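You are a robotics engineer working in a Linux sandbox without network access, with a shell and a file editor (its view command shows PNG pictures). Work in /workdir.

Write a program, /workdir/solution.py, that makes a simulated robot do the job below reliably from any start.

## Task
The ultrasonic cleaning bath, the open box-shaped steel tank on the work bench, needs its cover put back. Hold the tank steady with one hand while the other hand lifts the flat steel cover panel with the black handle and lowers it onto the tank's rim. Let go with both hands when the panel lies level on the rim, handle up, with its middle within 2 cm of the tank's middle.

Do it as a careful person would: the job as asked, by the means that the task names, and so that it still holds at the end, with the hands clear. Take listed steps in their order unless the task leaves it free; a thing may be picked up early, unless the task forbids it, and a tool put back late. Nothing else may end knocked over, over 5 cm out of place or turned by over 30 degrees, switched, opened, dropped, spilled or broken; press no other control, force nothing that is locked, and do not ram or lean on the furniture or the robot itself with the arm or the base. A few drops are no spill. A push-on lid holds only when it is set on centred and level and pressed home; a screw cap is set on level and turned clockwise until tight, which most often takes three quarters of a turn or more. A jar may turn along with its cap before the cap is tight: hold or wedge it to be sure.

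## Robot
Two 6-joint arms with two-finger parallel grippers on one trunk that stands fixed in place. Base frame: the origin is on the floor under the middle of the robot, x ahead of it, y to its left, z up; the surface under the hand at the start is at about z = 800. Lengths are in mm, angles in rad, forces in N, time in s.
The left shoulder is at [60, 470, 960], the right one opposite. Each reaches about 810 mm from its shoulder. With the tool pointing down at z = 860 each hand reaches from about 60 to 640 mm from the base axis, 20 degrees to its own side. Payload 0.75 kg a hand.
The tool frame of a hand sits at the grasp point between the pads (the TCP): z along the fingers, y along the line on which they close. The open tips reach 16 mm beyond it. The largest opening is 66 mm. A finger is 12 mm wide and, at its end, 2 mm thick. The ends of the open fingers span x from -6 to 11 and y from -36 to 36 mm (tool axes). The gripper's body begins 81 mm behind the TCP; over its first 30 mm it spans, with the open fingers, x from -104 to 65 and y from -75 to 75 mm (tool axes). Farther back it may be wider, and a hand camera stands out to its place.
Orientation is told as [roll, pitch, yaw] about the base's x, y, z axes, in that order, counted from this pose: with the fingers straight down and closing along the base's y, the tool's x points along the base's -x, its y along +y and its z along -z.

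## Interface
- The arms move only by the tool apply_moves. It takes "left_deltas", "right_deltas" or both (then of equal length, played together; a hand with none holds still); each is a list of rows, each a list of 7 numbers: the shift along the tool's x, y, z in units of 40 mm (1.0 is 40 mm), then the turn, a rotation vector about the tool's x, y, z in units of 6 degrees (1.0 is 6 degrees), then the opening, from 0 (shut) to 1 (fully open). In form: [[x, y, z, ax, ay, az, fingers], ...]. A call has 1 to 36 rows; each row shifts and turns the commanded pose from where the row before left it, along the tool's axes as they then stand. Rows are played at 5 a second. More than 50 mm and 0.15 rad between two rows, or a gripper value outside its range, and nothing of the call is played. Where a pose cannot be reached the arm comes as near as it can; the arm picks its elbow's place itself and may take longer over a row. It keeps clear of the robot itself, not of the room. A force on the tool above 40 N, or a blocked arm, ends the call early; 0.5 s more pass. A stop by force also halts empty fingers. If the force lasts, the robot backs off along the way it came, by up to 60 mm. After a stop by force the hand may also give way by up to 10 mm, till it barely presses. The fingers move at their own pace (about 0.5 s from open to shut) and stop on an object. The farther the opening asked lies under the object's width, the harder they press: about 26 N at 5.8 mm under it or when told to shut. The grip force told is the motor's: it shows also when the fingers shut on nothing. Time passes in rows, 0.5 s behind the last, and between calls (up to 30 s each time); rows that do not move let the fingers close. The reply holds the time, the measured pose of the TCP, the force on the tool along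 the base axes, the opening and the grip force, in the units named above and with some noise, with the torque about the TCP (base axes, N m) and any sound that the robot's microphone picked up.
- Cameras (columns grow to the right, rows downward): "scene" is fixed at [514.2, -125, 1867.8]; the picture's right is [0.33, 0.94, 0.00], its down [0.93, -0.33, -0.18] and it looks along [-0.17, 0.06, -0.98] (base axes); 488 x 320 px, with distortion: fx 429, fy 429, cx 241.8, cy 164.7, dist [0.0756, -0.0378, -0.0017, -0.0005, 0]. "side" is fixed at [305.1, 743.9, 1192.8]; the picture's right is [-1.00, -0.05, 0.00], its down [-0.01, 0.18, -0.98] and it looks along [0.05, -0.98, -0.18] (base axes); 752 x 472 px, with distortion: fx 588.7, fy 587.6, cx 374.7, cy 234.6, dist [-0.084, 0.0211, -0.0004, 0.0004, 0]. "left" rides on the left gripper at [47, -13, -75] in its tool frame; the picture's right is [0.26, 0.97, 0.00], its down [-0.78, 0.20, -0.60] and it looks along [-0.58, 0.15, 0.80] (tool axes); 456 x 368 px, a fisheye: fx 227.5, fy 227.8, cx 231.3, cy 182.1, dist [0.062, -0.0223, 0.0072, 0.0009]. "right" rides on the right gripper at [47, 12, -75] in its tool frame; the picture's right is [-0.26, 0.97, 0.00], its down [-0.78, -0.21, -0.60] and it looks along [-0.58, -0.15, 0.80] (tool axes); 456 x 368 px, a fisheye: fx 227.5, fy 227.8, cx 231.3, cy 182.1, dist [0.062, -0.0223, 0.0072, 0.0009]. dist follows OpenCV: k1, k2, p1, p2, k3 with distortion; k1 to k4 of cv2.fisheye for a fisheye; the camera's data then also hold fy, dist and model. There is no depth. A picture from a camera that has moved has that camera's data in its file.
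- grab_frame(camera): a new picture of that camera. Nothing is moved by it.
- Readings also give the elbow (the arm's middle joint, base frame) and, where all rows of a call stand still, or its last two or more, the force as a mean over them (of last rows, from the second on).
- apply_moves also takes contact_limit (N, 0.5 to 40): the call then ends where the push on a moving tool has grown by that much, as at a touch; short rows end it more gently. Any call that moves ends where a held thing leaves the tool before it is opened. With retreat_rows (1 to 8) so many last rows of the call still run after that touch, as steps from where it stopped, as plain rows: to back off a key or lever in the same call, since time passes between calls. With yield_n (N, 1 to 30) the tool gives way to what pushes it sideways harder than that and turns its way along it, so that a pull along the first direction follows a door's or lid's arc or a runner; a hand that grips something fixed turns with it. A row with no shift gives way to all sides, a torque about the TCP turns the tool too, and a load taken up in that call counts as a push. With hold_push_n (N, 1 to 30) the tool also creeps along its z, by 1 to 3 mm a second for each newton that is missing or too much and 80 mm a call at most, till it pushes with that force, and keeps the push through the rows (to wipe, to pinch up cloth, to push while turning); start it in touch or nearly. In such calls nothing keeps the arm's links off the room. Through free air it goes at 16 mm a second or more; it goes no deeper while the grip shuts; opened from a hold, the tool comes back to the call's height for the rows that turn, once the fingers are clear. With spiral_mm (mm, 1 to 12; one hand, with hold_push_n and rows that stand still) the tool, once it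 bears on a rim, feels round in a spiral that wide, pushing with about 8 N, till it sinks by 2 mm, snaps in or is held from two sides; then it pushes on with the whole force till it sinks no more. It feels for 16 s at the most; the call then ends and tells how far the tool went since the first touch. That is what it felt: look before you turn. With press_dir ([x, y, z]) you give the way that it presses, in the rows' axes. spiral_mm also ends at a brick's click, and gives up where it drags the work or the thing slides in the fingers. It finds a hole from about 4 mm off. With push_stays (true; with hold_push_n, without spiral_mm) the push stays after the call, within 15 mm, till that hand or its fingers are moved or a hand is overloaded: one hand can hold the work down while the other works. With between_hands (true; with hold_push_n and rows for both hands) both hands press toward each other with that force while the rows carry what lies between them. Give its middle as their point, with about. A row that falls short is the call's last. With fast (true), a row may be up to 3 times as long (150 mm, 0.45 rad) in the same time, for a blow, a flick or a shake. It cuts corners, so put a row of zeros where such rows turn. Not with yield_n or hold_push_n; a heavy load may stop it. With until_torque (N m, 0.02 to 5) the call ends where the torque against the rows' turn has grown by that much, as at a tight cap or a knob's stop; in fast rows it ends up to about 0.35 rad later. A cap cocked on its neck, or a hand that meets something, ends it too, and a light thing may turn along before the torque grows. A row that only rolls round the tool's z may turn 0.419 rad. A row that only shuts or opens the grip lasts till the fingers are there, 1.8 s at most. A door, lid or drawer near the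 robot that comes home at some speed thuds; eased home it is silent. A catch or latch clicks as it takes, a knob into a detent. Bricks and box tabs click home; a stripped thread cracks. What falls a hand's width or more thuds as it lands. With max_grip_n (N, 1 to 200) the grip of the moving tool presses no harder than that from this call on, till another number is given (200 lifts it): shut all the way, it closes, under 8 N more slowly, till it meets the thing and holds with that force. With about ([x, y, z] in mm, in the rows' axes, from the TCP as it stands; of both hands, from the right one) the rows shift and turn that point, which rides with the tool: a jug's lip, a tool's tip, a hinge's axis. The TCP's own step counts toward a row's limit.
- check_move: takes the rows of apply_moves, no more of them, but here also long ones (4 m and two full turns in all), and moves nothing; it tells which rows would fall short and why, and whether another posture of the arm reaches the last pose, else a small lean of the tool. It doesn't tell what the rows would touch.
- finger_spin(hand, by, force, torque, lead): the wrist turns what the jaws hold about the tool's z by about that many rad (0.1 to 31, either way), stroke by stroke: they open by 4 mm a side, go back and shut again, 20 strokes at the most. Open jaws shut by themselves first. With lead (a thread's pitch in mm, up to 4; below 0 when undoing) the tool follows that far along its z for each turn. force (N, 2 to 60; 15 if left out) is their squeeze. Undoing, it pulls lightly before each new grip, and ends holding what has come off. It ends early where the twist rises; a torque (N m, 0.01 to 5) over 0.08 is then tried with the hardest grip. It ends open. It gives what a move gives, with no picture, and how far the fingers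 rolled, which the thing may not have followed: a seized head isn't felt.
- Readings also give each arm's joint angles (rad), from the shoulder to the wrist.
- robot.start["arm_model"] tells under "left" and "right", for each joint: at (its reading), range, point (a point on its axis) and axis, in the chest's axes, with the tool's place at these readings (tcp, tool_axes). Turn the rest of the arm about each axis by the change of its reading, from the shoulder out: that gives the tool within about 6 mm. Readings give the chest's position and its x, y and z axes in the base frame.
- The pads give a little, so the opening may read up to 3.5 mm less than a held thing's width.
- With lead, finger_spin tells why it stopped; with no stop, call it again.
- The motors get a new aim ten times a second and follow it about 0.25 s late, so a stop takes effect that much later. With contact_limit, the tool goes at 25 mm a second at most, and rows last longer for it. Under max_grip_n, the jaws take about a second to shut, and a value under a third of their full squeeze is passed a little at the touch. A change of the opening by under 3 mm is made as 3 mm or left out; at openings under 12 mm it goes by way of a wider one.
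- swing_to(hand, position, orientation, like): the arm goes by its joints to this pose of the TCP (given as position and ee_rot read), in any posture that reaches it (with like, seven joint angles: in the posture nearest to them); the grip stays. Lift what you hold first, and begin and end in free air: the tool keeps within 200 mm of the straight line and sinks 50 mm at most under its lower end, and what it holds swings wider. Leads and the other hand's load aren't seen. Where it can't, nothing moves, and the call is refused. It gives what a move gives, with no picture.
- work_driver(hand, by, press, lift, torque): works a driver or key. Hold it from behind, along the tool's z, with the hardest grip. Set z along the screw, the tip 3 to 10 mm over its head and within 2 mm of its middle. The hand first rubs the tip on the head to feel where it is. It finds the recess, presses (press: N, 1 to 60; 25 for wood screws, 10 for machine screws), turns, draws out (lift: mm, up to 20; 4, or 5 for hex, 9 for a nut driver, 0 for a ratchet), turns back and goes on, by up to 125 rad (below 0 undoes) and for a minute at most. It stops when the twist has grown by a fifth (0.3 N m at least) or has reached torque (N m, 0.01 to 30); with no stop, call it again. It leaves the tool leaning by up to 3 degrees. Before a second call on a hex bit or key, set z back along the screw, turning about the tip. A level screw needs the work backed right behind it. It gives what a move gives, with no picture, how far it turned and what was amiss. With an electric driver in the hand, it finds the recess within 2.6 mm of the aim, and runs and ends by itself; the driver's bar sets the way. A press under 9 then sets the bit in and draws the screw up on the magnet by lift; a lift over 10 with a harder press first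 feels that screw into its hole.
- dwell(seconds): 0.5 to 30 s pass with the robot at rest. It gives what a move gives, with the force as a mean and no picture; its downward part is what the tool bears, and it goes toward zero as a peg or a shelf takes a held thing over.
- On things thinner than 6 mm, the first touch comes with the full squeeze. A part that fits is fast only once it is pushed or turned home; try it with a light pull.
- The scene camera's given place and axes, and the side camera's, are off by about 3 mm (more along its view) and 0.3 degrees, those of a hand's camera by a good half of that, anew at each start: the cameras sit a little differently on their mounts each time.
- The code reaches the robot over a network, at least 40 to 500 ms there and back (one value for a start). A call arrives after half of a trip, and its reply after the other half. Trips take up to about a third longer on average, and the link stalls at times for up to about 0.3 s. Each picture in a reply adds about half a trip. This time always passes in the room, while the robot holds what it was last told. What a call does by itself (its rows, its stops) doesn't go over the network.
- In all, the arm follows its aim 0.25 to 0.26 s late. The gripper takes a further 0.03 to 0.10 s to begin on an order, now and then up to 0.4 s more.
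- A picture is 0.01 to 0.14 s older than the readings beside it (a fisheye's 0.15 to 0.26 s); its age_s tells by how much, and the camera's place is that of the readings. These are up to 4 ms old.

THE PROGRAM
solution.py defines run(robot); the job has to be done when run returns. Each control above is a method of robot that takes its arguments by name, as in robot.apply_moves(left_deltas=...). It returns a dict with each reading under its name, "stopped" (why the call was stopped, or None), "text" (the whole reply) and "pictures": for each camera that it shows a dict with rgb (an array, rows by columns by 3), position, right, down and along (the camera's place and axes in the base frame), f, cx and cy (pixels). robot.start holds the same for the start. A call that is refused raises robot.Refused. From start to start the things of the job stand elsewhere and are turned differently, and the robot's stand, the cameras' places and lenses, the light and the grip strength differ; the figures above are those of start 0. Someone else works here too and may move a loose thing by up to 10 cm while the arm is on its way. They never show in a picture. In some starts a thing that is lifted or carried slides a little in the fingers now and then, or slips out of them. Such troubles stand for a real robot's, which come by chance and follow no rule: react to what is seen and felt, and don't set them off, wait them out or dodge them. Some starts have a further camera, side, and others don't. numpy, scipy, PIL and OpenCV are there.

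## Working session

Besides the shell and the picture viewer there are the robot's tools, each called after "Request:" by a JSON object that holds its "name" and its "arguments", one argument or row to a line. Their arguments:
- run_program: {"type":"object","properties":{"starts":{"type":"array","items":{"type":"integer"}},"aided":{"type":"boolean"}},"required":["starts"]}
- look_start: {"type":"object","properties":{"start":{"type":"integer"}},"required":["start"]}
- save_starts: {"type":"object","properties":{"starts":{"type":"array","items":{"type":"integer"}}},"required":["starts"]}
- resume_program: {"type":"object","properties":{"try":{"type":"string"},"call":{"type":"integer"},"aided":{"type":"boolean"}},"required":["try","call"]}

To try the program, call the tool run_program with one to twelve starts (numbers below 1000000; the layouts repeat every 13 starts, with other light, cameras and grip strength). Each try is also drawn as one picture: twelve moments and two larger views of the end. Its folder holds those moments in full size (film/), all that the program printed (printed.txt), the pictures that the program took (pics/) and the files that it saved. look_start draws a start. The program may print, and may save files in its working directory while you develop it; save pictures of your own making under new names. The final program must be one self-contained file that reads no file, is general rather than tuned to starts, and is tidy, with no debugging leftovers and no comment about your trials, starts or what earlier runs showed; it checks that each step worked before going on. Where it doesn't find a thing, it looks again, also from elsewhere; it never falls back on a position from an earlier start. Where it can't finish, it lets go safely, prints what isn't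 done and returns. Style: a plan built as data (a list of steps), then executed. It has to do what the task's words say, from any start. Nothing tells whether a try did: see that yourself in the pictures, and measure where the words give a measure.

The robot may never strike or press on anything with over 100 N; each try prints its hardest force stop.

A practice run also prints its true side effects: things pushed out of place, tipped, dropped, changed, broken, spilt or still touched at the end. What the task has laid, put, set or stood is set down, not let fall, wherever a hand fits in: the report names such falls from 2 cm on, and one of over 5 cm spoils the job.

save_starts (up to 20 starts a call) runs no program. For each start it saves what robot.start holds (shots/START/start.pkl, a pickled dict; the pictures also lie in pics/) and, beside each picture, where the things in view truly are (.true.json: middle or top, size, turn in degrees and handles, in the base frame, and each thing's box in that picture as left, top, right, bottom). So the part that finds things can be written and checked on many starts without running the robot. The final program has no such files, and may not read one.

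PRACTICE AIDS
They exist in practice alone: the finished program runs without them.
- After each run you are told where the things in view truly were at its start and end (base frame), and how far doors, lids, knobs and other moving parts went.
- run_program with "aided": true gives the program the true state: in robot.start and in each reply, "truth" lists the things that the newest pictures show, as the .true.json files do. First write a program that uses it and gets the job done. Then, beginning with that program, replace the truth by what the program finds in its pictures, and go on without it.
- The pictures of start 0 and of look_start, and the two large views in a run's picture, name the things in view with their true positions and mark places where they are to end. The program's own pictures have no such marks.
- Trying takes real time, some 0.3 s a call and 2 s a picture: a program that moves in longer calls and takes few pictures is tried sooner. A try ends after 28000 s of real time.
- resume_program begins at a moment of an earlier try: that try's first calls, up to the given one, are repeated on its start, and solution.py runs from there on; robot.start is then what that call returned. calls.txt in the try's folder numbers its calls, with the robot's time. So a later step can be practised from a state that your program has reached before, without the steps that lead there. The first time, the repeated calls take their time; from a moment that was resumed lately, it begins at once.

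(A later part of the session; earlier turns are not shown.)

```bash
cd /workdir && sed -n 1,420p solution.py
```

```text
"""Puts the cover back on the ultrasonic bath.

The left hand holds the tank by a vertical corner, below the rim. The right hand
takes the cover by its handle, slanted far enough to reach over the tank, and
lowers it onto the rim. Lengths are in mm and angles in rad, in the base frame.
"""
import copy
import itertools
from collections import namedtuple
from dataclasses import dataclass

import cv2
import numpy as np
from scipy.spatial.transform import Rotation

DEG = np.pi / 180
UP = np.array([0.0, 0.0, 1.0])

# The work.
BENCH_Z = 800.0
TANK_HALF = np.array([135.0, 88.0])
OPENING_HALF = np.array([107.0, 60.0])
TANK_HEIGHT = 180.0
TANK_FEET = 8.0
RIM_Z = BENCH_Z + TANK_HEIGHT
LID_HALF = np.array([131.0, 84.0])
PLATE = 5.0
BAR_HEIGHT = 26.5
BAR_RADIUS = 3.4
HANDLE_LINE = np.array([[x, 0.0, z] for x, z in (
    (-41, 6), (-37, 18), (-33, 24), (-27, BAR_HEIGHT),
    (27, BAR_HEIGHT), (33, 24), (37, 18), (41, 6))])

# The robot.
FINGERS_DOWN = np.diag([-1.0, 1.0, -1.0])
FULL_GAP = 66.0
TIP = 16.0
WRIST = 200.0
STAND_FRONT, STAND_TOP = 172.0, 833.0


class Trouble(Exception):
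    """A step did not work."""


# ---------------------------------------------------------------- geometry

@dataclass(frozen=True)
class Pose:
    p: np.ndarray
    R: np.ndarray

    def __matmul__(self, other):
        return Pose(self.p + self.R @ other.p, self.R @ other.R)

    def inverse(self):
        return Pose(-self.R.T @ self.p, self.R.T)

    def apply(self, points):
        return np.asarray(points) @ self.R.T + self.p

    def shifted(self, by):
        return Pose(self.p + by, self.R)

    @property
    def yaw(self):
        return np.arctan2(self.R[1, 0], self.R[0, 0])

    @property
    def tilt(self):
        return np.arccos(np.clip(self.R[2, 2], -1, 1))


def turn(axis, angle):
    return Rotation.from_rotvec(np.asarray(axis, float) * angle).as_matrix()


def rotvec(R):
    return Rotation.from_matrix(R).as_rotvec()


def level_pose(x, y, z, yaw):
    return Pose(np.array([x, y, z], float), turn(UP, yaw))


def unit(v):
    return v / (np.linalg.norm(v, axis=-1, keepdims=True) + 1e-12)


def wrap(angle, period=2 * np.pi):
    return (angle + period / 2) % period - period / 2


def box(xs, ys, zs):
    return np.array(list(itertools.product(xs, ys, zs)), float)


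def with_midpoints(corners):
    first, second = np.triu_indices(len(corners))
    return (corners[first] + corners[second]) / 2


def rod(start, end, radius):
    cube = box(*[(-radius, radius)] * 3)
    return np.vstack([start + cube, end + cube])


def finger_parts(gap):
    """Both fingers as convex solids in the tool frame."""
    inner = gap / 2
    finger = np.vstack([box((-3, 11), (inner, inner + 2), (TIP,)),
                        box((-28, 32), (inner + 4, inner + 27), (-45,)),
                        box((-22, 26), (inner + 5, inner + 28), (-81,))])
    return [finger, finger * [1, -1, 1]]


def palm_parts(hand):
    """Rail, wrist housing, bracket and camera as convex solids in the tool frame."""
    side = 1 if hand == "right" else -1
    return [box((-22, 24), (-75, 75), (-81, -105)),
            box((-33, 25), (-40, 40), (-105, -WRIST - 20)),
            box((-112, -35), (-22, 22), (-102, -142)),
            np.array([[53, 12 * side, -81]]) + 13 * np.vstack([np.eye(3), -np.eye(3)])]


def tank_corners(tank):
    return tank.apply(box(TANK_HALF[:1] * [-1, 1], TANK_HALF[1:] * [-1, 1], (0, TANK_HEIGHT)))


def distance_to_tank(tank, points):
    """Distance of points from the tank's outside; zero within."""
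    local = tank.inverse().apply(points) - [0, 0, TANK_HEIGHT / 2]
    beyond = np.abs(local) - [*TANK_HALF, TANK_HEIGHT / 2]
    return np.linalg.norm(np.maximum(beyond, 0), axis=-1)


def on_rim(lid):
    return lid.p[2] > BENCH_Z + TANK_HEIGHT / 2


def tool_pose(reading, hand):
    angles = Rotation.from_euler("xyz", reading[f"{hand}_ee_rot"])
    return Pose(np.array(reading[f"{hand}_position"], float), angles.as_matrix() @ FINGERS_DOWN)


# ------------------------------------------------------------------ vision

@dataclass
class Outline:
    """Points on a thing's edges, with their directions and the normals of the faces that meet there."""
    points: np.ndarray
    tangents: np.ndarray
    faces: np.ndarray
    has_handle: bool

    def facing(self, eye):
        """The points that show from eye, given in the thing's frame, their directions, and which are the handle's."""
        shows = (np.einsum("nkj,nj->nk", self.faces, unit(eye - self.points)) > 0.03).any(axis=1)
        points, tangents = [self.points[shows]], [self.tangents[shows]]
        if self.has_handle:
            across = BAR_RADIUS * unit(np.cross(HANDLE_TANGENTS, HANDLE_POINTS - eye))
            points += [HANDLE_POINTS + across, HANDLE_POINTS - across]
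            tangents += [HANDLE_TANGENTS, -HANDLE_TANGENTS]
        points = np.vstack(points)
        return points, np.vstack(tangents), np.arange(len(points)) >= shows.sum()


def spread_along(start, end, spacing):
    count = max(1, round(np.linalg.norm(end - start) / spacing))
    return start + np.outer((np.arange(count) + 0.5) / count, end - start)


def outline_of(edges, spacing, has_handle=False):
    rows = [(point, unit(np.subtract(end, start)), normals) for start, end, normals in edges
            for point in spread_along(np.array(start), np.array(end), spacing)]
    return Outline(*(np.array(column, float) for column in zip(*rows)), has_handle)


def rectangle_edges(half, z, top, walls):
    corners = [np.array([sx * half[0], sy * half[1], z]) for sx, sy in ((1, 1), (-1, 1), (-1, -1), (1, -1))]
    for start, end in zip(corners, corners[1:] + corners[:1]):
        wall = unit(np.cross(end - start, UP))
        yield start, end, (top if top is not None else wall, wall if walls else top)


def tank_edges():
    yield from rectangle_edges(TANK_HALF, TANK_HEIGHT, UP, walls=True)
    yield from rectangle_edges(OPENING_HALF, TANK_HEIGHT, UP, walls=False)


def tank_side_edges():
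    yield from rectangle_edges(TANK_HALF, TANK_FEET, None, walls=True)
    for sx, sy in itertools.product((-1, 1), repeat=2):
        x, y = (TANK_HALF - 1) * [sx, sy]
        yield (x, y, TANK_FEET), (x, y, TANK_HEIGHT), ((sx, 0, 0), (0, sy, 0))


HANDLE_PIECES = [spread_along(a, b, 5 if a[2] == b[2] else 2.2) for a, b in zip(HANDLE_LINE, HANDLE_LINE[1:])]
HANDLE_POINTS = np.vstack(HANDLE_PIECES)
HANDLE_TANGENTS = np.repeat(unit(np.diff(HANDLE_LINE, axis=0)), [len(p) for p in HANDLE_PIECES], axis=0)
RIM = outline_of(tank_edges(), 10)
TANK = outline_of([*tank_edges(), *tank_side_edges()], 7)
LID = outline_of(rectangle_edges(LID_HALF, PLATE, UP, walls=False), 6, has_handle=True)


def lid_with_rim(lid, tank):
    """The outline of the cover as it lies on the tank, with as much of the rim as shows beside it."""
    under = lid.inverse() @ tank
    points = under.apply(RIM.points)
    beside = (np.abs(points[:, :2]) > LID_HALF + 6).any(axis=1)
    rim = points, RIM.tangents @ under.R.T, RIM.faces @ under.R.T
    own = LID.points, LID.tangents, LID.faces
    return Outline(*(np.concatenate([first, second[beside]]) for first, second in zip(own, rim)), has_handle=True)


@dataclass
class Sighting:
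    pose: Pose
    shown: int = 0          # how many of the outline's points are in view
    match: float = 0.0      # the share of them that lie on an edge in the picture
    handle: float = 0.0     # the same share among the handle's points
    merit: float = -np.inf


def sample(image, pixels):
    pixels = np.asarray(pixels, np.float32)
    grid = pixels.reshape(len(pixels), -1, 2)
    values = cv2.remap(image, grid, None, cv2.INTER_LINEAR, borderMode=cv2.BORDER_CONSTANT)
    return values.reshape(pixels.shape[:-1] + image.shape[2:])


def edge_field(tones, clear, faint):
    """Edge strength, from 0 to 1, times the cosine and sine of twice the edge's normal."""
    gx = cv2.Sobel(tones, cv2.CV_32F, 1, 0) / 8
    gy = cv2.Sobel(tones, cv2.CV_32F, 0, 1) / 8
    xx, yy, xy = (gx * gx).sum(2), (gy * gy).sum(2), (gx * gy).sum(2)
    return np.dstack([xx - yy, 2 * xy]) * (clear / (xx + yy + faint ** 2))[..., None]


def doubled(normals):
    x, y = normals[..., 0], normals[..., 1]
    return np.stack([x * x - y * y, 2 * x * y], axis=-1)


def distinct_best(pixels, scores, count):
    """Indices of the best trials, leaving out those that look like a better one."""
    chosen, left = [], np.argsort(-scores)[:1500]
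    while len(left) and len(chosen) < count:
        chosen.append(left[0])
        left = left[np.median(np.linalg.norm(pixels[left] - pixels[left[0]], axis=2), axis=1) > 6]
    return chosen


class View:
    """One picture, with what the given solids hide masked out."""

    def __init__(self, picture, solids):
        self.picture = picture
        self.eye = np.asarray(picture["position"], float)
        self.axes = np.array([picture[k] for k in ("right", "down", "along")], float)
        logs = np.log(cv2.GaussianBlur(picture["rgb"].astype(np.float32), (0, 0), 0.7) + 12)
        self.light = logs.mean(axis=2)
        self.warmth = logs[..., 0] - logs[..., 2]
        self.greenness = logs[..., 1] - self.light
        self.tones = np.dstack([self.light, 1.2 * self.warmth])
        self.matt = cv2.morphologyEx(self.light, cv2.MORPH_OPEN, np.ones((7 if picture.get("model") == "fisheye" else 1,) * 2))
        self.clear = self._unhidden(solids)

    def behind(self, *solids):
        """The same view with these solids masked out as well."""
        view = copy.copy(self)
        view.clear = self.clear * self._unhidden(solids)
        return view

    def project(self, points):
        camera = self.picture
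        x, y, z = np.moveaxis((points - self.eye) @ self.axes.T, -1, 0)
        k = camera.get("dist", np.zeros(5))
        if camera.get("model") == "fisheye":
            radius = np.hypot(x, y) + 1e-9
            angle = np.minimum(np.arctan2(radius, z), 1.7)
            square = angle * angle
            scale = angle * (1 + square * (k[0] + square * (k[1] + square * (k[2] + square * k[3])))) / radius
            u, v = x * scale, y * scale
        else:
            x, y = x / np.maximum(z, 1), y / np.maximum(z, 1)
            square = np.minimum(x * x + y * y, 1.2)
            scale = 1 + square * (k[0] + square * (k[1] + square * k[4]))
            u = x * scale + 2 * k[2] * x * y + k[3] * (square + 2 * x * x)
            v = y * scale + 2 * k[3] * x * y + k[2] * (square + 2 * y * y)
        return np.stack([camera["cx"] + camera["f"] * u, camera["cy"] + camera.get("fy", camera["f"]) * v], axis=-1)

    def scale(self, points):
        """Pixels per mm at the points."""
        return self.picture["f"] / np.linalg.norm(points - self.eye, axis=-1)

    def _unhidden(self, solids):
        hidden = np.zeros(self.light.shape, np.uint8)
        for solid in solids:
            points = with_midpoints(solid)
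            points = points[unit(points - self.eye) @ self.axes[2] > 0.15]
            if len(points) >= 3:
                pixels = np.clip(self.project(points), -3000, 3000).astype(np.int32)
                cv2.fillConvexPoly(hidden, cv2.convexHull(pixels), 1)
        if self.picture.get("model") == "fisheye":
            rows, columns = np.indices(hidden.shape)
            hidden[np.hypot(columns - self.picture["cx"], rows - self.picture["cy"]) > 1.06 * self.picture["f"]] = 1
        hidden[[0, -1], :] = hidden[:, [0, -1]] = 1
        return 1 - cv2.dilate(hidden, np.ones((7, 7), np.uint8)).astype(np.float32)

    def search(self, outline, z, region, count=4):
        """Likely level poses of a thing that stands at height z within region (x0, x1, y0, y1)."""
        cell, reach = 3.0, 54
        xs = np.arange(region[0] - reach * cell, region[1] + reach * cell, cell)
        ys = np.arange(region[2] - reach * cell, region[3] + reach * cell, cell)

        def from_above(image, height):
            return sample(image, self.project(np.dstack([*np.meshgrid(xs, ys), np.full((len(ys), len(xs)), height)])))

        def response(image, points, weights):
            kernel = np.zeros((2 * reach + 1,) * 2, np.float32)
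            columns, rows = np.round(points[:, :2] / cell).astype(int).T + reach
            np.add.at(kernel, (rows, columns), weights / len(points))
            return cv2.filter2D(image, -1, kernel, borderType=cv2.BORDER_CONSTANT)

        top = z + outline.points[0, 2]
        field = edge_field(from_above(self.tones, top), (from_above(self.clear, top) > 0.99).astype(np.float32), 0.04)
        field = cv2.GaussianBlur(field, (0, 0), 1.0)
        if outline.has_handle:
            dark = cv2.morphologyEx(from_above(self.light, z + BAR_HEIGHT), cv2.MORPH_BLACKHAT, np.ones((7, 7)))
            dark = np.minimum(dark / 0.6, 1) * from_above(self.clear, z + BAR_HEIGHT)
            dark = cv2.GaussianBlur(dark, (0, 0), 1.0)
        best, best_yaw = np.full(field.shape[:2], -1.0), np.zeros(field.shape[:2])
        for yaw in np.arange(0, 180, 3) * DEG:
            R = turn(UP, yaw)
            normals = doubled(np.cross(outline.tangents, UP) @ R.T)
            score = sum(response(field[..., i], outline.points @ R.T, normals[:, i]) for i in range(2))
            if outline.has_handle:
                score += 0.4 * response(dark, HANDLE_POINTS @ R.T, 1.0)
            best_yaw[score > best] = yaw
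            best = np.maximum(best, score)
        best, best_yaw = best[reach:-reach, reach:-reach], best_yaw[reach:-reach, reach:-reach]
        poses = []
        for _ in range(count):
            row, column = np.unravel_index(best.argmax(), best.shape)
            poses.append(level_pose(xs[column + reach], ys[row + reach], z, best_yaw[row, column]))
            best[max(row - 4, 0):row + 5, max(column - 4, 0):column + 5] = -1
        return poses

    def fit(self, outline, guess, doubt, frame=None):
        """The pose near guess that lays the outline on the picture's edges.

        doubt holds how far the guess may be off: three shifts along the frame's axes and three turns about them.
        """
        doubt = np.asarray(doubt, float)
        frame = frame or guess
        edges = edge_field(self.tones, self.clear, 0.03)
        busy = cv2.GaussianBlur(np.linalg.norm(edges, axis=2), (0, 0), 1.5)

        def moved(errors, points):
            errors = np.atleast_2d(errors) * doubt
            turns = Rotation.from_rotvec(errors[:, 3:] @ frame.R.T).as_matrix()
            return (points - frame.p) @ turns.transpose(0, 2, 1) + frame.apply(errors[:, :3])[:, None]

        def pose_of(error):
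            return Pose(moved(error, guess.p[None])[0, 0], turn(frame.R @ (error * doubt)[3:], 1) @ guess.R)

        def traced(error):
            points, tangents, on_handle = outline.facing(pose_of(error).inverse().apply(self.eye))
            points, tangents = guess.apply(points), tangents @ guess.R.T
            pixels = self.project(moved(error, points)[0])
            along = unit(self.project(moved(error, points + tangents)[0]) - pixels)
            broadside = 1 - (tangents * unit(points - self.eye)).sum(axis=1) ** 2
            return points, pixels, along[:, ::-1] * [1, -1], on_handle, np.where(on_handle, broadside, 1)

        def roughness(pixels, normals, on_handle):
            """How much shows just within the cover's edge, where its face is plain."""
            within = sum(sample(busy, pixels + depth * normals) for depth in (5, 10)) / 2
            return within * ~on_handle * outline.has_handle

        def likely_errors():
            points, _, normals, on_handle, worth = (values[::2] for values in traced(np.zeros(6)))
            field, matt = cv2.GaussianBlur(edges, (0, 0), 3.0), cv2.GaussianBlur(self.matt, (0, 0), 2.0)
            outward = normals * np.maximum(1.5 * self.scale(points), 2)[:, None]
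            random = np.random.default_rng(0)
            errors = 1.2 * random.normal(size=(12000, 6))
            for scatter in (0.5, 0.3, 0.15, 0.07):
                pixels = self.project(moved(errors, points))
                along_edges = (sample(field, pixels) * doubled(normals)).sum(axis=2)
                contrast = np.tanh((sample(matt, pixels + outward) - sample(matt, pixels - outward)) / 0.7)
                fitness = np.where(on_handle, 0.6 * contrast * sample(self.clear, pixels),
                                   along_edges - 0.5 * roughness(pixels, normals, on_handle))
                leaders = errors[distinct_best(pixels, fitness @ worth - 0.05 * (errors ** 2).sum(axis=1), 24)]
                around = leaders[:, None] + scatter * random.normal(size=(len(leaders), 200, 6))
                errors = np.vstack([leaders, around.reshape(-1, 6)])
            return leaders[:16]

        def refined(error):
            for reach in (7, 5, 3, 2, 2):
                trace = traced(error)
                shown = sample(self.clear, trace[1]) > 0.99
                if shown.sum() < 12:
                    return Sighting(guess)
                points, pixels, normals, on_handle, worth = (values[shown] for values in trace)
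                stride = np.clip(0.7 * self.scale(points) * on_handle, 1, 3)[:, None]
                offsets, strength = self._nearest_edges(pixels, normals * stride, on_handle, reach)
                nudged = self.project(moved(error + 0.01 * np.eye(6), points))
                slopes = ((nudged - pixels) * normals / stride).sum(axis=2).T / 0.01
                step = np.zeros(6)
                for _ in range(4):
                    misfit = offsets - slopes @ step
                    weights = (0.3 + 0.5 * on_handle) * worth * strength / (1 + (misfit / (0.3 * reach)) ** 2) ** 2
                    information = slopes.T @ (slopes * weights[:, None]) + np.eye(6)
                    step = np.linalg.solve(information, slopes.T @ (weights * offsets) - error)
                error = error + step
            on_edge = worth * (np.abs(misfit) < 1.2) * (strength > 0.3)
            handle = on_edge[on_handle].sum() / max(worth[on_handle].sum(), 4)
            merit = (strength * on_edge - roughness(pixels, normals, on_handle)).sum() + 30 * handle - 0.5 * error @ error
            return Sighting(pose_of(error), len(points), on_edge.sum() / worth.sum(), handle, merit)
```

```bash
cd /workdir && sed -n 420,800p solution.py
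```

```text
        return max(map(refined, [np.zeros(6), *likely_errors()]), key=lambda sighting: sighting.merit)

    def clutter(self, near):
        """A function that tells how surely points are seen against something other than bare bench."""
        xs, ys = np.meshgrid(np.arange(STAND_FRONT + 40, 600, 10), np.arange(-300, 300, 10) + near.p[1])
        pixels = self.project(np.dstack([xs, ys, np.full(xs.shape, BENCH_Z)]))
        colours = np.dstack([self.light, self.warmth, self.greenness])
        bench = np.median(sample(colours, pixels)[sample(self.clear, pixels) > 0.99], axis=0)
        light, warmth, greenness = np.moveaxis(colours - bench, -1, 0)
        odd = (light < -1.0) | (warmth > 0.35) | (np.abs(greenness) > 0.12) | ((warmth < -0.3) & (light < -0.3))
        odd = cv2.morphologyEx((odd * self.clear).astype(np.float32), cv2.MORPH_OPEN, np.ones((3, 3)))
        odd = cv2.GaussianBlur(cv2.dilate(odd, np.ones((7, 7))), (0, 0), 3)

        def at(points):
            pixels = self.project(points)
            in_view = sample(np.ones_like(odd), pixels)
            return sample(odd, pixels) + 0.25 * (1 - in_view)

        return at

    def _nearest_edges(self, pixels, normals, on_handle, reach):
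        """For each point, the offset along its normal to the most fitting edge, and that edge's strength.

        The handle's edges count only where they lead from dark to light.
        """
        offsets = np.arange(-reach - 1.5, reach + 2, 0.5)
        across = pixels[:, None] + offsets[:, None] * normals[:, None]
        along = normals[:, None, ::-1] * [1, -1]
        profile = sum(sample(self.tones, across + shift * along) for shift in (-1.5, 0, 1.5)) / 3
        slope = np.linalg.norm(profile[:, 4:] - profile[:, :-4], axis=2) / 2
        profile = sample(self.matt, across)
        slope[on_handle] = np.maximum(profile[:, 4:] - profile[:, :-4] - 0.1, 0)[on_handle] / 4
        left, middle, right = slope[:, :-2], slope[:, 1:-1], slope[:, 2:]
        offsets = offsets[3:-3]
        strength = middle ** 2 / (middle ** 2 + 0.025 ** 2) * (middle >= left) * (middle >= right)
        strength *= sample(self.clear, across[:, 3:-3])
        choice = (strength * middle ** 0.3 * np.exp(-0.5 * (offsets / reach) ** 2)).argmax(axis=1)
        pick = np.arange(len(pixels)), choice
        bend = left[pick] - 2 * middle[pick] + right[pick]
        fine = 0.25 * (left[pick] - right[pick]) / np.minimum(bend, -1e-6)
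        return offsets[choice] + np.clip(fine, -0.25, 0.25), strength[pick]

# ------------------------------------------------------- choosing the grip

ARM_SPAN = 605.0        # shoulder to wrist, with the elbow straight
EASY_SPAN = 562.0       # beyond this the elbow's friction swamps the force reading
LONGEST_SPAN = 590.0
CARRY_Z = RIM_Z + 65
OFF_BAR = 25.0          # how far back the fingers are clear of the handle
NARROW_GAP = 14.0
STAND = box((-250, STAND_FRONT + 40), (-620, 620), (BENCH_Z - 20, STAND_TOP))
LID_SOLID = box(LID_HALF[:1] * [-1, 1], LID_HALF[1:] * [-1, 1], (0, BAR_HEIGHT))
PALM_POINTS = np.unique(np.vstack([with_midpoints(part) for part in palm_parts("right")]), axis=0)

Posture = namedtuple("Posture", "span bend forearm_roll hand_roll forearm")
Route = namedtuple("Route", "cost grip lid seat")


def roll_along(start, end, axis):
    """The angle from start to end about axis, kept continuous back from the last pose of a route."""
    angles = np.arctan2((np.cross(start, end) * axis).sum(-1), (start * end).sum(-1))
    return np.unwrap(angles[..., ::-1])[..., ::-1]


def posture(shoulder, positions, rotations):
    """How the arm stands along routes of tool poses."""
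    across, along = rotations[..., 1], rotations[..., 2]
    reach = positions - WRIST * along - shoulder
    span = np.linalg.norm(reach, axis=-1)
    heading = np.arctan2(reach[..., 1], reach[..., 0])
    slope = np.arcsin(reach[..., 2] / span) - np.arccos(np.minimum(span / ARM_SPAN, 1))
    forearm = np.stack([np.cos(slope) * np.cos(heading), np.cos(slope) * np.sin(heading), np.sin(slope)], axis=-1)
    elbow_axis = np.stack([-np.sin(heading), np.cos(heading), 0 * heading], axis=-1)
    wrist_axis = unit(np.cross(forearm, along))
    bend = np.arccos(np.clip((forearm * along).sum(-1), -1, 1))
    return Posture(span, bend, roll_along(elbow_axis, wrist_axis, forearm), roll_along(wrist_axis, across, along), forearm)


class Grip:
    """The hand on the handle: leaning along the bar, rolled about it, and set off from its middle.

    The fingertips go down to just above the plate, so that the bar can slide far before it is lost.
    A rolled hand stays short of that where it would pinch the handle's bend, which twists the cover.
    """

    def __init__(self, lean, roll, offset):
        self.lean, self.roll, self.offset = lean, roll, offset
        # Both in the cover's frame. The bar's y is the line of closing, its z the way off it.
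        self.bar = Pose(np.array([offset, 0, BAR_HEIGHT]), turn([1, 0, 0], roll))
        self.retreat = self.bar.R[:, 2]
        tool = self.bar @ Pose(np.zeros(3), turn([0, 1, 0], -lean) @ FINGERS_DOWN)
        lowest = tool.apply(np.vstack(finger_parts(NARROW_GAP)))[:, 2].min()
        over_plate = (PLATE + 1 - lowest) / self.retreat[2]
        x, _, z = tool.inverse().apply(HANDLE_LINE[1])
        off_bend = 5 + np.interp(z, (-45, TIP), (32, 11)) - x if abs(roll) > 10 * DEG else -np.inf
        self.tool = tool.shifted(max(over_plate, off_bend) * self.retreat)
        self.depth = -(self.bar.inverse() @ self.tool).apply(box((-3, 11), (0,), (TIP,)))[:, 2].min()

    def backed(self, lid, distance):
        """The tool's pose that far back from the grip."""
        return lid @ self.tool.shifted(distance * self.retreat)

    def gap(self, distance):
        """The widest useful opening at which, that far back, the lower finger still clears the plate."""
        return min(NARROW_GAP + 2 * distance / np.tan(max(abs(self.roll), 0.3)), 56.0)


GRIPS = [grip for grip in itertools.starmap(Grip, itertools.product(
             np.arange(4, 59, 3) * DEG, np.arange(-42, 19, 3) * DEG, (0, -6, -12, -18)))
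         if grip.depth > 10 and grip.tool.apply(PALM_POINTS)[:, 2].min() > PLATE + 4]


def seat_on(tank, shoulder):
    """The cover's pose on the rim, with its x pointing away from the shoulder."""
    away = (tank.p - shoulder) @ tank.R[:, 0] > 0
    return level_pose(*tank.p[:2], RIM_Z, tank.yaw + (0 if away else np.pi))


def bearing(shoulder, pose):
    """The pose's yaw, unwrapped about the arm's heading towards it."""
    heading = np.arctan2(*(pose.p - shoulder)[1::-1])
    return heading + wrap(pose.yaw - heading)


def hover(lid):
    """How far the cover is held clear of what it was taken from or is to be set on; less for a move on the rim."""
    return (15 if on_rim(lid) else 28) * UP


def lift_path(lid, tank):
    """The cover's poses from where it lies up to carrying height, drawing away from the tank's wall."""
    if on_rim(lid):
        aside = -30 * lid.R[:, 0]
    else:
        edge = lid.apply(LID.points)
        room = distance_to_tank(tank, edge)
        nearest = tank.inverse().apply(edge[room.argmin()])[:2]
        wall = np.argmax(np.abs(nearest) - TANK_HALF)
        aside = tank.R[:, wall] * np.sign(nearest[wall]) * max(0, 45 - room.min())
    return [lid.shifted(hover(lid)), lid.shifted(aside + 55 * UP),
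            level_pose(*(lid.p + aside)[:2], CARRY_Z, lid.yaw)]


def carry_path(start, end, shoulder):
    """The cover's poses at carrying height from above start to above end."""
    first, last = bearing(shoulder, start), bearing(shoulder, end)
    return [level_pose(*(start.p + share * (end.p - start.p))[:2], CARRY_Z, first + share * (last - first))
            for share in np.linspace(0, 1, 11)[1:]]


def just_before(seat, shoulder):
    return seat.shifted(-35 * unit(seat.p - shoulder))


def choose_route(lid, tank, shoulder, clutter):
    """The cheapest grip that clears the surroundings, with the cover's poses at both ends of its way.

    Where no such grip reaches the tank's middle, the way ends on the rim short of it;
    there the hand is free to take a grip that does.
    """
    in_lid, turns = np.array([g.tool.p for g in GRIPS]), np.array([g.tool.R for g in GRIPS])
    retreats = np.array([g.retreat for g in GRIPS])
    depths = np.array([g.depth for g in GRIPS])
    awkwardness = np.array([(g.lean / (45 * DEG)) ** 4 + (g.roll / (30 * DEG)) ** 2 + (g.offset / 12) ** 2 for g in GRIPS])

    def tools(poses, back=0.0):
        positions = np.stack([pose.apply(in_lid + back * retreats) for pose in poses], axis=1)
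        return positions, np.stack([pose.R @ turns for pose in poses], axis=1)

    def short_of(values, least, scale):
        return (np.maximum(least - values, 0).reshape(len(GRIPS), -1).max(axis=1) / scale) ** 2

    def strain(poses):
        arm = posture(shoulder, *tools(poses))
        return (short_of(-arm.span, -EASY_SPAN, 9) + short_of(arm.span, 190, 10)
                + short_of(arm.bend, 0.45, 0.1) + short_of(-arm.bend, -1.85, 0.08)
                + short_of(-abs(arm.forearm_roll), -2.5, 0.06) + short_of(-abs(arm.hand_roll), -2.6, 0.05))

    def crowding(pose, back, room):
        positions, rotations = tools([pose], back)
        wrist = positions - WRIST * rotations[..., 2]
        bones = wrist - posture(shoulder, positions, rotations).forearm * np.array([[40], [90], [140]])
        forearm = (bones[:, :, None] + box(*[(-25, 25)] * 3)).reshape(len(GRIPS), -1, 3)
        points = np.concatenate([PALM_POINTS @ rotations[:, 0].transpose(0, 2, 1) + positions, forearm], axis=1)
        over_stand = np.hypot(np.maximum(points[..., 0] - STAND_FRONT, 0), np.maximum(points[..., 2] - STAND_TOP, 0))
        beyond_lid = (np.abs(pose.inverse().apply(points)[..., :2]) > LID_HALF - 10).any(axis=-1)
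        among_things = clutter(points) * beyond_lid * (points[..., 2] < RIM_Z + 20)
        return (short_of(over_stand, 30, 6) + short_of(distance_to_tank(tank, points), room, 5)
                + 60 * among_things.max(axis=1) ** 2)

    middle = seat_on(tank, shoulder)
    routes = []
    for start in (lid, lid @ level_pose(0, 0, 0, np.pi)):
        low, over, high = lift_path(start, tank)
        rising = [start.shifted(-10 * UP), low, over, high.shifted((over.p - high.p) / 2), high]
        if on_rim(lid):
            at_start = awkwardness + short_of(depths, 18, 3.5)
        else:
            at_start = awkwardness + short_of(depths, 18, 1.5) + crowding(start, 0, 24) + crowding(over, OFF_BAR, 35)
        for shortfall, penalty in ((0, 0), (40, 7), (75, 9))[:1 if on_rim(lid) else None]:
            seat = middle.shifted(-shortfall * middle.R[:, 0])
            way = [*rising, *carry_path(high, just_before(seat, shoulder), shoulder), seat.shifted(hover(lid))]
            cost = at_start + strain(way) + penalty
            routes.append(Route(cost.min(), GRIPS[cost.argmin()], start, seat))
    return min(routes, key=lambda route: route.cost)


# ------------------------------------------------------------------ motion

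ROWS_PER_CALL = 32
SAG = 7.0
SINKING_LAG = 16.0
FREE_Z = 1110.0


def subdivided(start, aims, pace):
    """Poses from start through the aims, at most pace apart."""
    track = []
    for aim in aims:
        change = rotvec(aim.R @ start.R.T)
        count = int(np.ceil(max(np.linalg.norm(aim.p - start.p), 250 * np.linalg.norm(change), 1e-6) / pace))
        track += [Pose(start.p + share * (aim.p - start.p), turn(change, share) @ start.R)
                  for share in np.arange(1, count + 1) / count]
        start = aim
    return track


class Arm:
    """One arm: its readings, what it was last told, and its way back out from among things."""

    def __init__(self, rig, name):
        self.rig, self.name = rig, name
        self.shoulder = np.add(rig.reading["chest position"], rig.reading["arm_model"][name]["point"][1])
        self.command = self.pose
        self.wanted_gap = FULL_GAP
        self.way_out = []

    @property
    def pose(self):
        return tool_pose(self.rig.reading, self.name)

    @property
    def gap(self):
        return self.rig.reading[f"{self.name}_finger_gap"]

    @property
    def squeeze(self):
        return self.rig.reading[f"{self.name}_grasp_force"]

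    def reach(self, pose):
        """From the shoulder to the wrist, with the tool at that pose."""
        return pose.apply([0, 0, -WRIST]) - self.shoulder

    def upper_arm_slope(self, pose):
        reach = self.reach(pose)
        span = np.linalg.norm(reach)
        return np.arcsin(reach[2] / span) + np.arccos(min(span / ARM_SPAN, 1))

    def drawn_in(self, pose, span):
        """The pose, shifted level towards the shoulder as far as this span demands."""
        reach = self.reach(pose)
        excess = np.linalg.norm(reach[:2]) - np.sqrt(max(span ** 2 - reach[2] ** 2, 0))
        return pose.shifted(-max(excess, 0) * unit(reach * [1, 1, 0]))

    def aloft(self, pose):
        """The pose, raised into free air and within easy reach."""
        return self.drawn_in(pose.shifted(max(FREE_Z - pose.p[2], 0) * UP), 510)

    def solids(self, camera):
        """The parts of the arm that can hide something from that camera."""
        parts = finger_parts(self.gap) + palm_parts(self.name)[:1 if camera == self.name else None]
        solids = [self.pose.apply(part) for part in parts]
        if camera != self.name:
            elbow = np.array(self.rig.reading[f"{self.name}_elbow"])
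            solids += [rod(self.pose.apply([0, 0, -WRIST]), elbow, 32), rod(elbow, self.shoulder, 32)]
        return solids

    def order(self, control, **arguments):
        """Calls a control that moves this arm; raises Trouble unless it ran to its end."""
        stopped = self.rig.call(control, **arguments)
        if stopped:
            self.command = self.pose
            raise Trouble(f"the {self.name} arm stopped ({stopped})")

    def play(self, track, rest, **options):
        """Plays the poses as rows, then rests for so many rows."""
        opening = float(np.clip(self.wanted_gap / FULL_GAP, 0, 1))
        rows = []
        for pose in track + [track[-1] if track else self.command] * rest:
            step = self.command.inverse() @ pose
            rows.append([*(step.p / 40).tolist(), *(rotvec(step.R) / (6 * DEG)).tolist(), opening])
            self.command = pose
        self.order("apply_moves", **{f"{self.name}_deltas": rows}, **options)

    def follow(self, aims, pace):
        track = subdivided(self.command, [self.drawn_in(aim, LONGEST_SPAN) for aim in aims], pace)
        while track:
            part, track = track[:ROWS_PER_CALL], track[ROWS_PER_CALL:]
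            self.play(part, rest=0 if track else 1)

    def travel(self, path, pace=28):
        """Moves through the poses, allowing only for the arm's sag."""
        self.follow([pose.shifted(SAG * UP) for pose in path], pace)

    def miss(self, target):
        """How far the measured pose is from target, a turn counting as it would 120 mm away."""
        return max(np.linalg.norm(target.p - self.pose.p), 120 * np.linalg.norm(rotvec(target.R @ self.pose.R.T)))

    def steer(self, target, tolerance=2.0, pace=10, rounds=4):
        """Brings the measured pose to target, making up for the soft joints.

        The tool trails far below its command only while the upper arm rises.
        """
        for _ in range(rounds):
            if self.miss(target) < tolerance:
                return
            lag = np.clip(self.command.p - self.pose.p, -20, (20, 20, 50))
            twist = rotvec(self.pose.R.T @ self.command.R)
            is_rising = self.upper_arm_slope(target) > self.upper_arm_slope(self.pose)
            share = 1.0 if is_rising else SINKING_LAG / max(lag[2], SINKING_LAG)
            self.follow([Pose(target.p + share * lag, target.R @ turn(twist, share))], pace)

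    def start_rising(self):
        """Winds the shoulder up against its friction until the tool begins to rise."""
        start = self.pose
        reach = (start.p - self.shoulder) * [1, 1, 0]
        R = turn(unit(np.cross(reach, UP)), 5 / np.linalg.norm(reach))
        for _ in range(14):
            self.follow([Pose(self.shoulder + R @ (self.command.p - self.shoulder), R @ self.command.R)], pace=10)
            if self.pose.p[2] > start.p[2] + 2.5:
                return
        raise Trouble(f"the {self.name} hand does not come up")

    def swing(self, pose, like=None):
        """Goes to the pose by the joints; unless told otherwise, with the elbow up and the wrist bent down."""
        if like is None:
            arm = posture(self.shoulder, pose.p[None], pose.R[None])
            heading = np.arctan2(arm.forearm[0, 1], arm.forearm[0, 0])
            like = (heading, 0, 0, 1.6, arm.forearm_roll[0], arm.bend[0], arm.hand_roll[0])
        angles = Rotation.from_matrix(pose.R @ FINGERS_DOWN).as_euler("xyz")
        self.command = pose
        self.order("swing_to", hand=self.name, position=pose.p.tolist(), orientation=angles.tolist(),
                   like=[float(angle) for angle in like])

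    def set_gap(self, gap, rest=4, **options):
        self.wanted_gap = gap
        self.play([], rest, **options)

    def back_out(self):
        while self.way_out:
            self.steer(self.way_out.pop(0), tolerance=8, pace=12, rounds=2)


class Rig:
    """The robot, with its newest readings."""

    def __init__(self, robot):
        self.robot = robot
        self.reading = dict(robot.start)
        self.left, self.right = Arm(self, "left"), Arm(self, "right")

    def call(self, control, **arguments):
        """Calls a control; returns why it did not run to its end, or None."""
        try:
            reply = getattr(self.robot, control)(**arguments)
        except self.robot.Refused as refusal:
            return f"refused: {refusal}"
        self.reading.update(reply)
        return reply["stopped"] or ("out of reach" if "out of reach" in reply["text"] else None)

    def look(self, camera):
        picture = self.robot.grab_frame(camera=camera)["pictures"][camera]
        return View(picture, self.left.solids(camera) + self.right.solids(camera))


# ----------------------------------------------------------------- finding

WORK_AREA = (230, 680, -560, 420)
LEFT_PARKED = Pose(np.array([280.0, 380, 1130]), turn(UP, -0.4) @ FINGERS_DOWN)
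RIGHT_PARKED = Pose(np.array([200.0, -520, 1150]), FINGERS_DOWN)
```

```bash
cd /workdir && sed -n 795,1224p solution.py
```

```text
# ----------------------------------------------------------------- finding

WORK_AREA = (230, 680, -560, 420)
LEFT_PARKED = Pose(np.array([280.0, 380, 1130]), turn(UP, -0.4) @ FINGERS_DOWN)
RIGHT_PARKED = Pose(np.array([200.0, -520, 1150]), FINGERS_DOWN)
LOOKOUTS = [("scene", RIGHT_PARKED), ("scene", RIGHT_PARKED),
            ("right", Pose(np.array([280.0, -330, 1120]), FINGERS_DOWN)),
            ("right", Pose(np.array([300.0, -120, 1150]), turn(UP, 0.5) @ FINGERS_DOWN))]

# How far a guess may be off: three shifts and three turns.
SCENE_DOUBT = (6, 6, 3, 0.005, 0.005, 0.05)
LANDING_DOUBT = (12, 12, 4, 0.02, 0.02, 0.06)
FIRST_DOUBT = (10, 10, 9, 0.06, 0.06, 0.06)
NEXT_DOUBT = (5, 5, 4, 0.03, 0.03, 0.03)
SLIDE_DOUBT = (3, 1, 4, 0.08, 0.08, 0.03)

Find = namedtuple("Find", "pose camera view")


def flex_frame(arm):
    """The frame about which the hand truly stands turned from its reading."""
    return Pose(arm.pose.apply([0, 0, -WRIST / 2]), np.eye(3))


def levelled(pose, pivot, z):
    """Where a thing that lies level at height z is, if a camera that is turned about pivot shows it at pose."""
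    R = turn(unit(np.cross(pose.R[:, 2], UP)), pose.tilt)
    return level_pose(*(pivot + R @ (pose.p - pivot))[:2], z, Pose(pose.p, R @ pose.R).yaw)


def is_sure(outline, seen):
    if outline.has_handle:
        return seen.merit > 65 and seen.match > 0.45 and seen.handle > 0.75
    return seen.merit > 50 and seen.match > 0.8


def search(rig, outline, places):
    """Looks for a thing from one lookout after another. A place is a height and the solids that may hide it there."""
    for camera, lookout in LOOKOUTS:
        if rig.right.miss(lookout) > 20:
            rig.right.travel([lookout], pace=35)
        whole = rig.look(camera)
        finds = []
        for z, solids in places:
            view = whole.behind(*solids)
            for guess in view.search(outline, z, WORK_AREA):
                frame, doubt = (guess, SCENE_DOUBT) if camera == "scene" else (flex_frame(rig.right), FIRST_DOUBT)
                seen = view.fit(outline, guess, doubt, frame)
                if is_sure(outline, seen):
                    finds.append((seen.merit, Find(levelled(seen.pose, frame.p, z), camera, view)))
        if finds:
            return max(finds, key=lambda pair: pair[0])[1]
    raise Trouble("it is not in sight")


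def confirm_place(rig, outline, find, solids=()):
    """Makes sure that what the scene camera found has not been moved since."""
    if find.camera != "scene":
        return
    view = rig.look("scene").behind(*solids)
    there, *rivals = (view.fit(outline, guess, SCENE_DOUBT)
                      for guess in [find.pose, *view.search(outline, find.pose.p[2], WORK_AREA, count=2)])
    outdone = any(is_sure(outline, rival) and rival.match > there.match + 0.15 for rival in rivals)
    if there.shown >= 40 and (outdone or np.linalg.norm((there.pose.p - find.pose.p)[:2]) > 9):
        raise Trouble("it has been moved")


def see_from_hand(arm, outline, guess, doubt, least_handle=0.55, frame=None):
    """The thing's pose in the frame of that arm's readings."""
    for _ in range(2):
        seen = arm.rig.look(arm.name).fit(outline, guess, doubt, frame or flex_frame(arm))
        if (seen.match > 0.5 and seen.handle > least_handle) if outline.has_handle else seen.match > 0.65:
            return seen.pose
        doubt = 1.5 * np.array(doubt)
    raise Trouble("the hand's camera does not show it where it should be")


# ------------------------------------------------------------------- steps

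HOLD_POSTURE = (0.5, -0.3, 0, 2.7, -0.4, -0.7, 0.3)
HOLD_FORCE = 8.0
SEAT_TOLERANCE = 11.0
ATTEMPTS = 8


@dataclass
class Job:
    rig: Rig
    tank: Find = None
    lid: Find = None
    route: Route = None
    at_handle: bool = False
    source: Pose = None     # where the cover is taken up, as the right arm reads it
    seat: Pose = None       # where it is to be set down, likewise
    in_hand: Pose = None    # its pose in the right tool's frame


def holds_tank(job):
    left = job.rig.left
    return left.wanted_gap < FULL_GAP and left.squeeze > 2.5


def holds_cover(job):
    right = job.rig.right
    return right.wanted_gap == 0 and 3.5 < right.gap < 13


def cover_offset(job):
    return np.linalg.norm((job.lid.pose.p - job.tank.pose.p)[:2])


def tank_is_covered(job):
    return job.lid is not None and on_rim(job.lid.pose)


def cover_is_seated(job):
    return (tank_is_covered(job) and cover_offset(job) < SEAT_TOLERANCE
            and abs(wrap(job.lid.pose.yaw - job.tank.pose.yaw, np.pi)) < 10 * DEG)


def lands_short(job):
    return np.linalg.norm((job.route.seat.p - job.tank.pose.p)[:2]) > SEAT_TOLERANCE


def find_tank(job):
    if job.tank is None:
        job.rig.left.travel([LEFT_PARKED], pace=35)
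    job.tank = search(job.rig, RIM, [(BENCH_Z, [])])


def corner_hold(tank):
    """The left tool's pose astride the corner nearest to it, and the way in, both in the tank's frame."""
    signs = np.sign(tank.R[:, :2].T @ [-1, 1, 0])
    inward = unit(np.append(-signs, 0))
    R = turn(UP, np.arctan2(inward[1], inward[0])) @ turn([0, 1, 0], -80 * DEG) @ FINGERS_DOWN
    return Pose(np.append(signs * TANK_HALF, TANK_HEIGHT - 45) + 4 * inward, R), inward


def hold_tank(job):
    left, tank = job.rig.left, job.tank.pose
    hold, inward = corner_hold(tank)
    above, before = tank @ hold.shifted(-60 * inward + 130 * UP), tank @ hold.shifted(-55 * inward)
    left.swing(above, HOLD_POSTURE)
    if not tank_is_covered(job):
        confirm_place(job.rig, RIM, job.tank)
    left.way_out = [above]
    left.travel([before], pace=20)
    seen = see_from_hand(left, TANK, tank, FIRST_DOUBT)
    left.way_out.insert(0, seen @ hold.shifted(-50 * inward))
    left.steer(seen @ hold.shifted(-20 * inward), tolerance=3)
    seen = see_from_hand(left, TANK, seen, NEXT_DOUBT)
    left.steer(seen @ hold, pace=6)
    left.set_gap(26, rest=8, max_grip_n=HOLD_FORCE)
    if not holds_tank(job):
        raise Trouble("the fingers did not meet its corner")
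    if not tank_is_covered(job):
        find_tank(job)


def keep_hold(job):
    left = job.rig.left
    if not holds_tank(job):
        left.set_gap(20, rest=8, max_grip_n=HOLD_FORCE)
    if not holds_tank(job):
        raise Trouble("the left hand has lost the tank")


def find_cover(job):
    job.lid = search(job.rig, LID, [(BENCH_Z, [tank_corners(job.tank.pose)]), (RIM_Z, [])])


def reach_cover(job):
    """Chooses the grip and brings the open hand over the handle."""
    right, tank, lid = job.rig.right, job.tank.pose, job.lid.pose
    clutter = job.lid.view.behind(STAND, tank_corners(tank), lid.apply(LID_SOLID)).clutter(lid)
    job.route = choose_route(lid, tank, right.shoulder, clutter)
    if job.route.cost > 80:
        raise Trouble("there is no safe grip on it")
    over = job.route.grip.backed(lift_path(job.route.lid, tank)[1], OFF_BAR)
    hiding = [] if on_rim(lid) else [tank_corners(tank)]
    right.swing(right.aloft(over))
    confirm_place(job.rig, LID, job.lid, hiding)
    right.wanted_gap = job.route.grip.gap(OFF_BAR)
    right.travel([over], pace=20)
    confirm_place(job.rig, LID, job.lid, hiding)
    right.way_out = [] if on_rim(lid) else [over]


def straddle_handle(job):
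    """Lets the fingers down on both sides of the bar, by the hand's camera."""
    right, (_, grip, lid, seat) = job.rig.right, job.route
    outline = lid_with_rim(lid, job.tank.pose) if on_rim(lid) else LID
    seen = see_from_hand(right, outline, lid, FIRST_DOUBT, least_handle=0.2)
    right.steer(grip.backed(seen.shifted(8 * UP), OFF_BAR), tolerance=3)
    seen = see_from_hand(right, outline, seen, NEXT_DOUBT)
    right.wanted_gap = grip.gap(7)
    right.steer(grip.backed(seen, OFF_BAR), tolerance=3, pace=6)
    job.at_handle = True
    right.steer(grip.backed(seen, 9), pace=6)
    job.source = see_from_hand(right, outline, seen, NEXT_DOUBT)
    job.seat = job.source @ lid.inverse() @ seat if on_rim(lid) else seat
    right.steer(grip.backed(job.source, 7), pace=4, rounds=2)
    right.set_gap(NARROW_GAP, rest=3)
    right.steer(grip.backed(job.source, 0), pace=4, rounds=2)
    if right.miss(grip.backed(job.source, 0)) > 8:
        raise Trouble("they did not get there")


def grip_handle(job):
    right = job.rig.right
    keep_hold(job)
    right.set_gap(0)
    job.in_hand = right.pose.inverse() @ job.source
    if not holds_cover(job):
        raise Trouble("the fingers missed it")


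def carried(job):
    """The cover's pose as the right arm reads it."""
    return job.rig.right.pose @ job.in_hand


def tool_for(job, lid):
    return lid @ job.in_hand.inverse()


def check_carried(job, most_slide=np.inf):
    """Makes sure that both hands still hold, and sees how the cover sits in the fingers."""
    right, grip = job.rig.right, job.route.grip
    if not holds_cover(job):
        raise Trouble("it slipped out of the fingers")
    keep_hold(job)
    try:
        seen = see_from_hand(right, LID, carried(job), SLIDE_DOUBT, least_handle=0.4, frame=carried(job) @ grip.bar)
        job.in_hand = right.pose.inverse() @ seen
    except Trouble:
        print("The cover is still in the fingers, but their camera does not show how it sits.")
    if (job.in_hand.inverse().p - grip.tool.p) @ grip.retreat > most_slide:
        raise Trouble("it has slid towards the fingertips")


def lift_cover(job):
    right = job.rig.right
    right.start_rising()
    right.steer(tool_for(job, job.source.shifted(hover(job.source))), tolerance=6, pace=8, rounds=3)
    check_carried(job, most_slide=np.inf if on_rim(job.source) else 8)


def raise_cover(job):
    right = job.rig.right
    _, over, high = lift_path(job.source, job.tank.pose)
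    right.way_out = []
    right.steer(tool_for(job, over), tolerance=8, pace=16, rounds=1)
    right.steer(tool_for(job, high), tolerance=8, pace=24, rounds=2)
    check_carried(job, most_slide=11)
    right.steer(tool_for(job, high), tolerance=8, rounds=2)
    if right.miss(tool_for(job, high)) > 15:
        raise Trouble("it did not come up high enough")


def carry_to(job, place):
    right = job.rig.right
    path = carry_path(carried(job), place, right.shoulder)
    right.travel([tool_for(job, pose.shifted(6 * UP)) for pose in path], pace=28)


def carry_cover(job):
    carry_to(job, just_before(job.seat, job.rig.right.shoulder))
    check_carried(job)


def centre_cover(job):
    right, over_seat = job.rig.right, job.seat.shifted(hover(job.source))
    for _ in range(3):
        right.steer(tool_for(job, over_seat), tolerance=3)
        check_carried(job)
        if right.miss(tool_for(job, over_seat)) < 5:
            return
    if right.miss(tool_for(job, over_seat)) > 15:
        raise Trouble("it did not get there")


def lower_cover(job):
    """Lowers the cover until it is borne and the hand sinks no further, then takes the push off."""
    right = job.rig.right
    right.follow([right.pose.shifted(-5 * UP)], pace=5)
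    heights = [np.inf, np.inf, right.pose.p[2]]
    while heights[-3] - heights[-1] > 3 or right.command.p[2] > heights[-1] - 9:
        if len(heights) > 20:
            raise Trouble("it met nothing below")
        right.follow([right.command.shifted(-5 * UP)], pace=6)
        heights.append(right.pose.p[2])
    right.follow([right.pose], pace=5)


def nudge_cover(job):
    """Slides the cover the last bit, as far as the scene camera shows it beside the hand to lie off its seat."""
    right, seat = job.rig.right, job.route.seat
    for _ in range(3):
        seen = job.rig.look("scene").fit(LID, seat, LANDING_DOUBT)
        shift, twist = (seat.p - seen.pose.p) * [1, 1, 0], wrap(seat.yaw - seen.pose.yaw)
        is_unclear = seen.shown < 60 or seen.match < 0.55 or seen.handle < 0.4
        if is_unclear or (np.linalg.norm(shift) < 6 and abs(twist) < 3 * DEG):
            return
        keep_hold(job)
        lid = carried(job)
        right.steer(tool_for(job, Pose(lid.p + shift, turn(UP, twist) @ lid.R)), pace=4, rounds=3)
        lower_cover(job)


def leave_handle(job):
    """Opens, and draws the fingers off the bar along their slant, opening wider as they clear the plate."""
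    right, grip = job.rig.right, job.route.grip
    right.set_gap(max(right.wanted_gap, NARROW_GAP + 2))
    start = right.pose
    retreat = start.R @ grip.tool.R.T @ grip.retreat
    right.start_rising()
    for distance in (10, 20, 34):
        right.wanted_gap = max(right.wanted_gap, grip.gap((right.pose.p[2] - start.p[2]) / retreat[2]))
        right.steer(start.shifted(distance * retreat + UP), tolerance=3.5, pace=5)
    job.at_handle = False


def withdraw_right(job):
    right = job.rig.right
    if job.at_handle:
        leave_handle(job)
    right.back_out()
    if right.miss(RIGHT_PARKED) > 20:
        right.steer(right.aloft(right.pose), tolerance=15, pace=18, rounds=2)
        right.swing(RIGHT_PARKED)
    if right.wanted_gap < FULL_GAP:
        right.set_gap(FULL_GAP)


def check_cover(job):
    find_cover(job)
    if not on_rim(job.lid.pose):
        raise Trouble("it lies on the bench")
    if not cover_is_seated(job):
        raise Trouble(f"it lies askew, {cover_offset(job):.0f} mm off the tank's middle")


def check_result(job):
    find_cover(job)
    if not tank_is_covered(job) or cover_offset(job) > SEAT_TOLERANCE + 5:
        raise Trouble("it has shifted")


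def withdraw_left(job):
    left = job.rig.left
    if left.wanted_gap < FULL_GAP:
        left.set_gap(FULL_GAP, rest=6)
    left.back_out()


def put_cover_down(job):
    """Sets the cover on the rim if that will bear it, or else back where it was taken up."""
    right, lid = job.rig.right, carried(job)
    over_rim = job.seat.inverse() @ lid
    if (abs(over_rim.p[:2]) > (85, 25)).any() or abs(over_rim.yaw) > 20 * DEG:
        low, over, high = lift_path(job.source, job.tank.pose)
        if not on_rim(job.source):
            if np.linalg.norm((lid.p - high.p)[:2]) > 50:
                carry_to(job, high)
            if carried(job).p[2] > over.p[2]:
                right.travel([tool_for(job, over)], pace=24)
            right.way_out = [job.route.grip.backed(over, OFF_BAR)]
        right.steer(tool_for(job, low), tolerance=5)
    lower_cover(job)


# -------------------------------------------------------------------- plan

Step = namedtuple("Step", "aim action skip_if", defaults=[lambda job: False])

PLAN = [
    Step("find the tank", find_tank, skip_if=lambda job: holds_tank(job) or tank_is_covered(job)),
    Step("take hold of the tank", hold_tank, skip_if=holds_tank),
    Step("find the cover", find_cover),
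    Step("reach over the cover", reach_cover, skip_if=cover_is_seated),
    Step("bring the fingers astride the handle", straddle_handle, skip_if=cover_is_seated),
    Step("grip the handle", grip_handle, skip_if=cover_is_seated),
    Step("lift the cover", lift_cover, skip_if=cover_is_seated),
    Step("raise the cover above the rim", raise_cover, skip_if=tank_is_covered),
    Step("carry the cover to the tank", carry_cover, skip_if=tank_is_covered),
    Step("bring the cover over its seat", centre_cover, skip_if=cover_is_seated),
    Step("lower the cover onto the rim", lower_cover, skip_if=cover_is_seated),
    Step("nudge the cover onto its seat", nudge_cover, skip_if=lambda job: cover_is_seated(job) or lands_short(job)),
    Step("let go of the cover", withdraw_right),
    Step("confirm that the cover is seated", check_cover),
    Step("let go of the tank", withdraw_left),
    Step("confirm that the cover has stayed seated", check_result),
]

RECOVERY = [
    Step("put the cover down", put_cover_down, skip_if=lambda job: not holds_cover(job)),
    Step("take the right hand away", withdraw_right),
    Step("take the left hand away", withdraw_left, skip_if=holds_tank),
]

GIVING_UP = [
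    Step("let go of the tank", withdraw_left),
]


def execute(steps, job):
    """Does the steps in order; returns the one that failed, or None."""
    for step in steps:
        try:
            if not step.skip_if(job):
                step.action(job)
        except Trouble as trouble:
            print(f"Could not {step.aim}: {trouble}.")
            return step
    return None


def run(robot):
    job = Job(Rig(robot))
    for _ in range(ATTEMPTS):
        failed = execute(PLAN, job)
        if failed is None:
            print(f"Done: the cover lies on the rim, {cover_offset(job):.0f} mm from the tank's middle.")
            return
        if not any(execute(RECOVERY, job) is None for _ in range(3)):
            break
    execute(GIVING_UP, job)
    print("Not done:", "; ".join(step.aim for step in PLAN[PLAN.index(failed):]) + ".")
```

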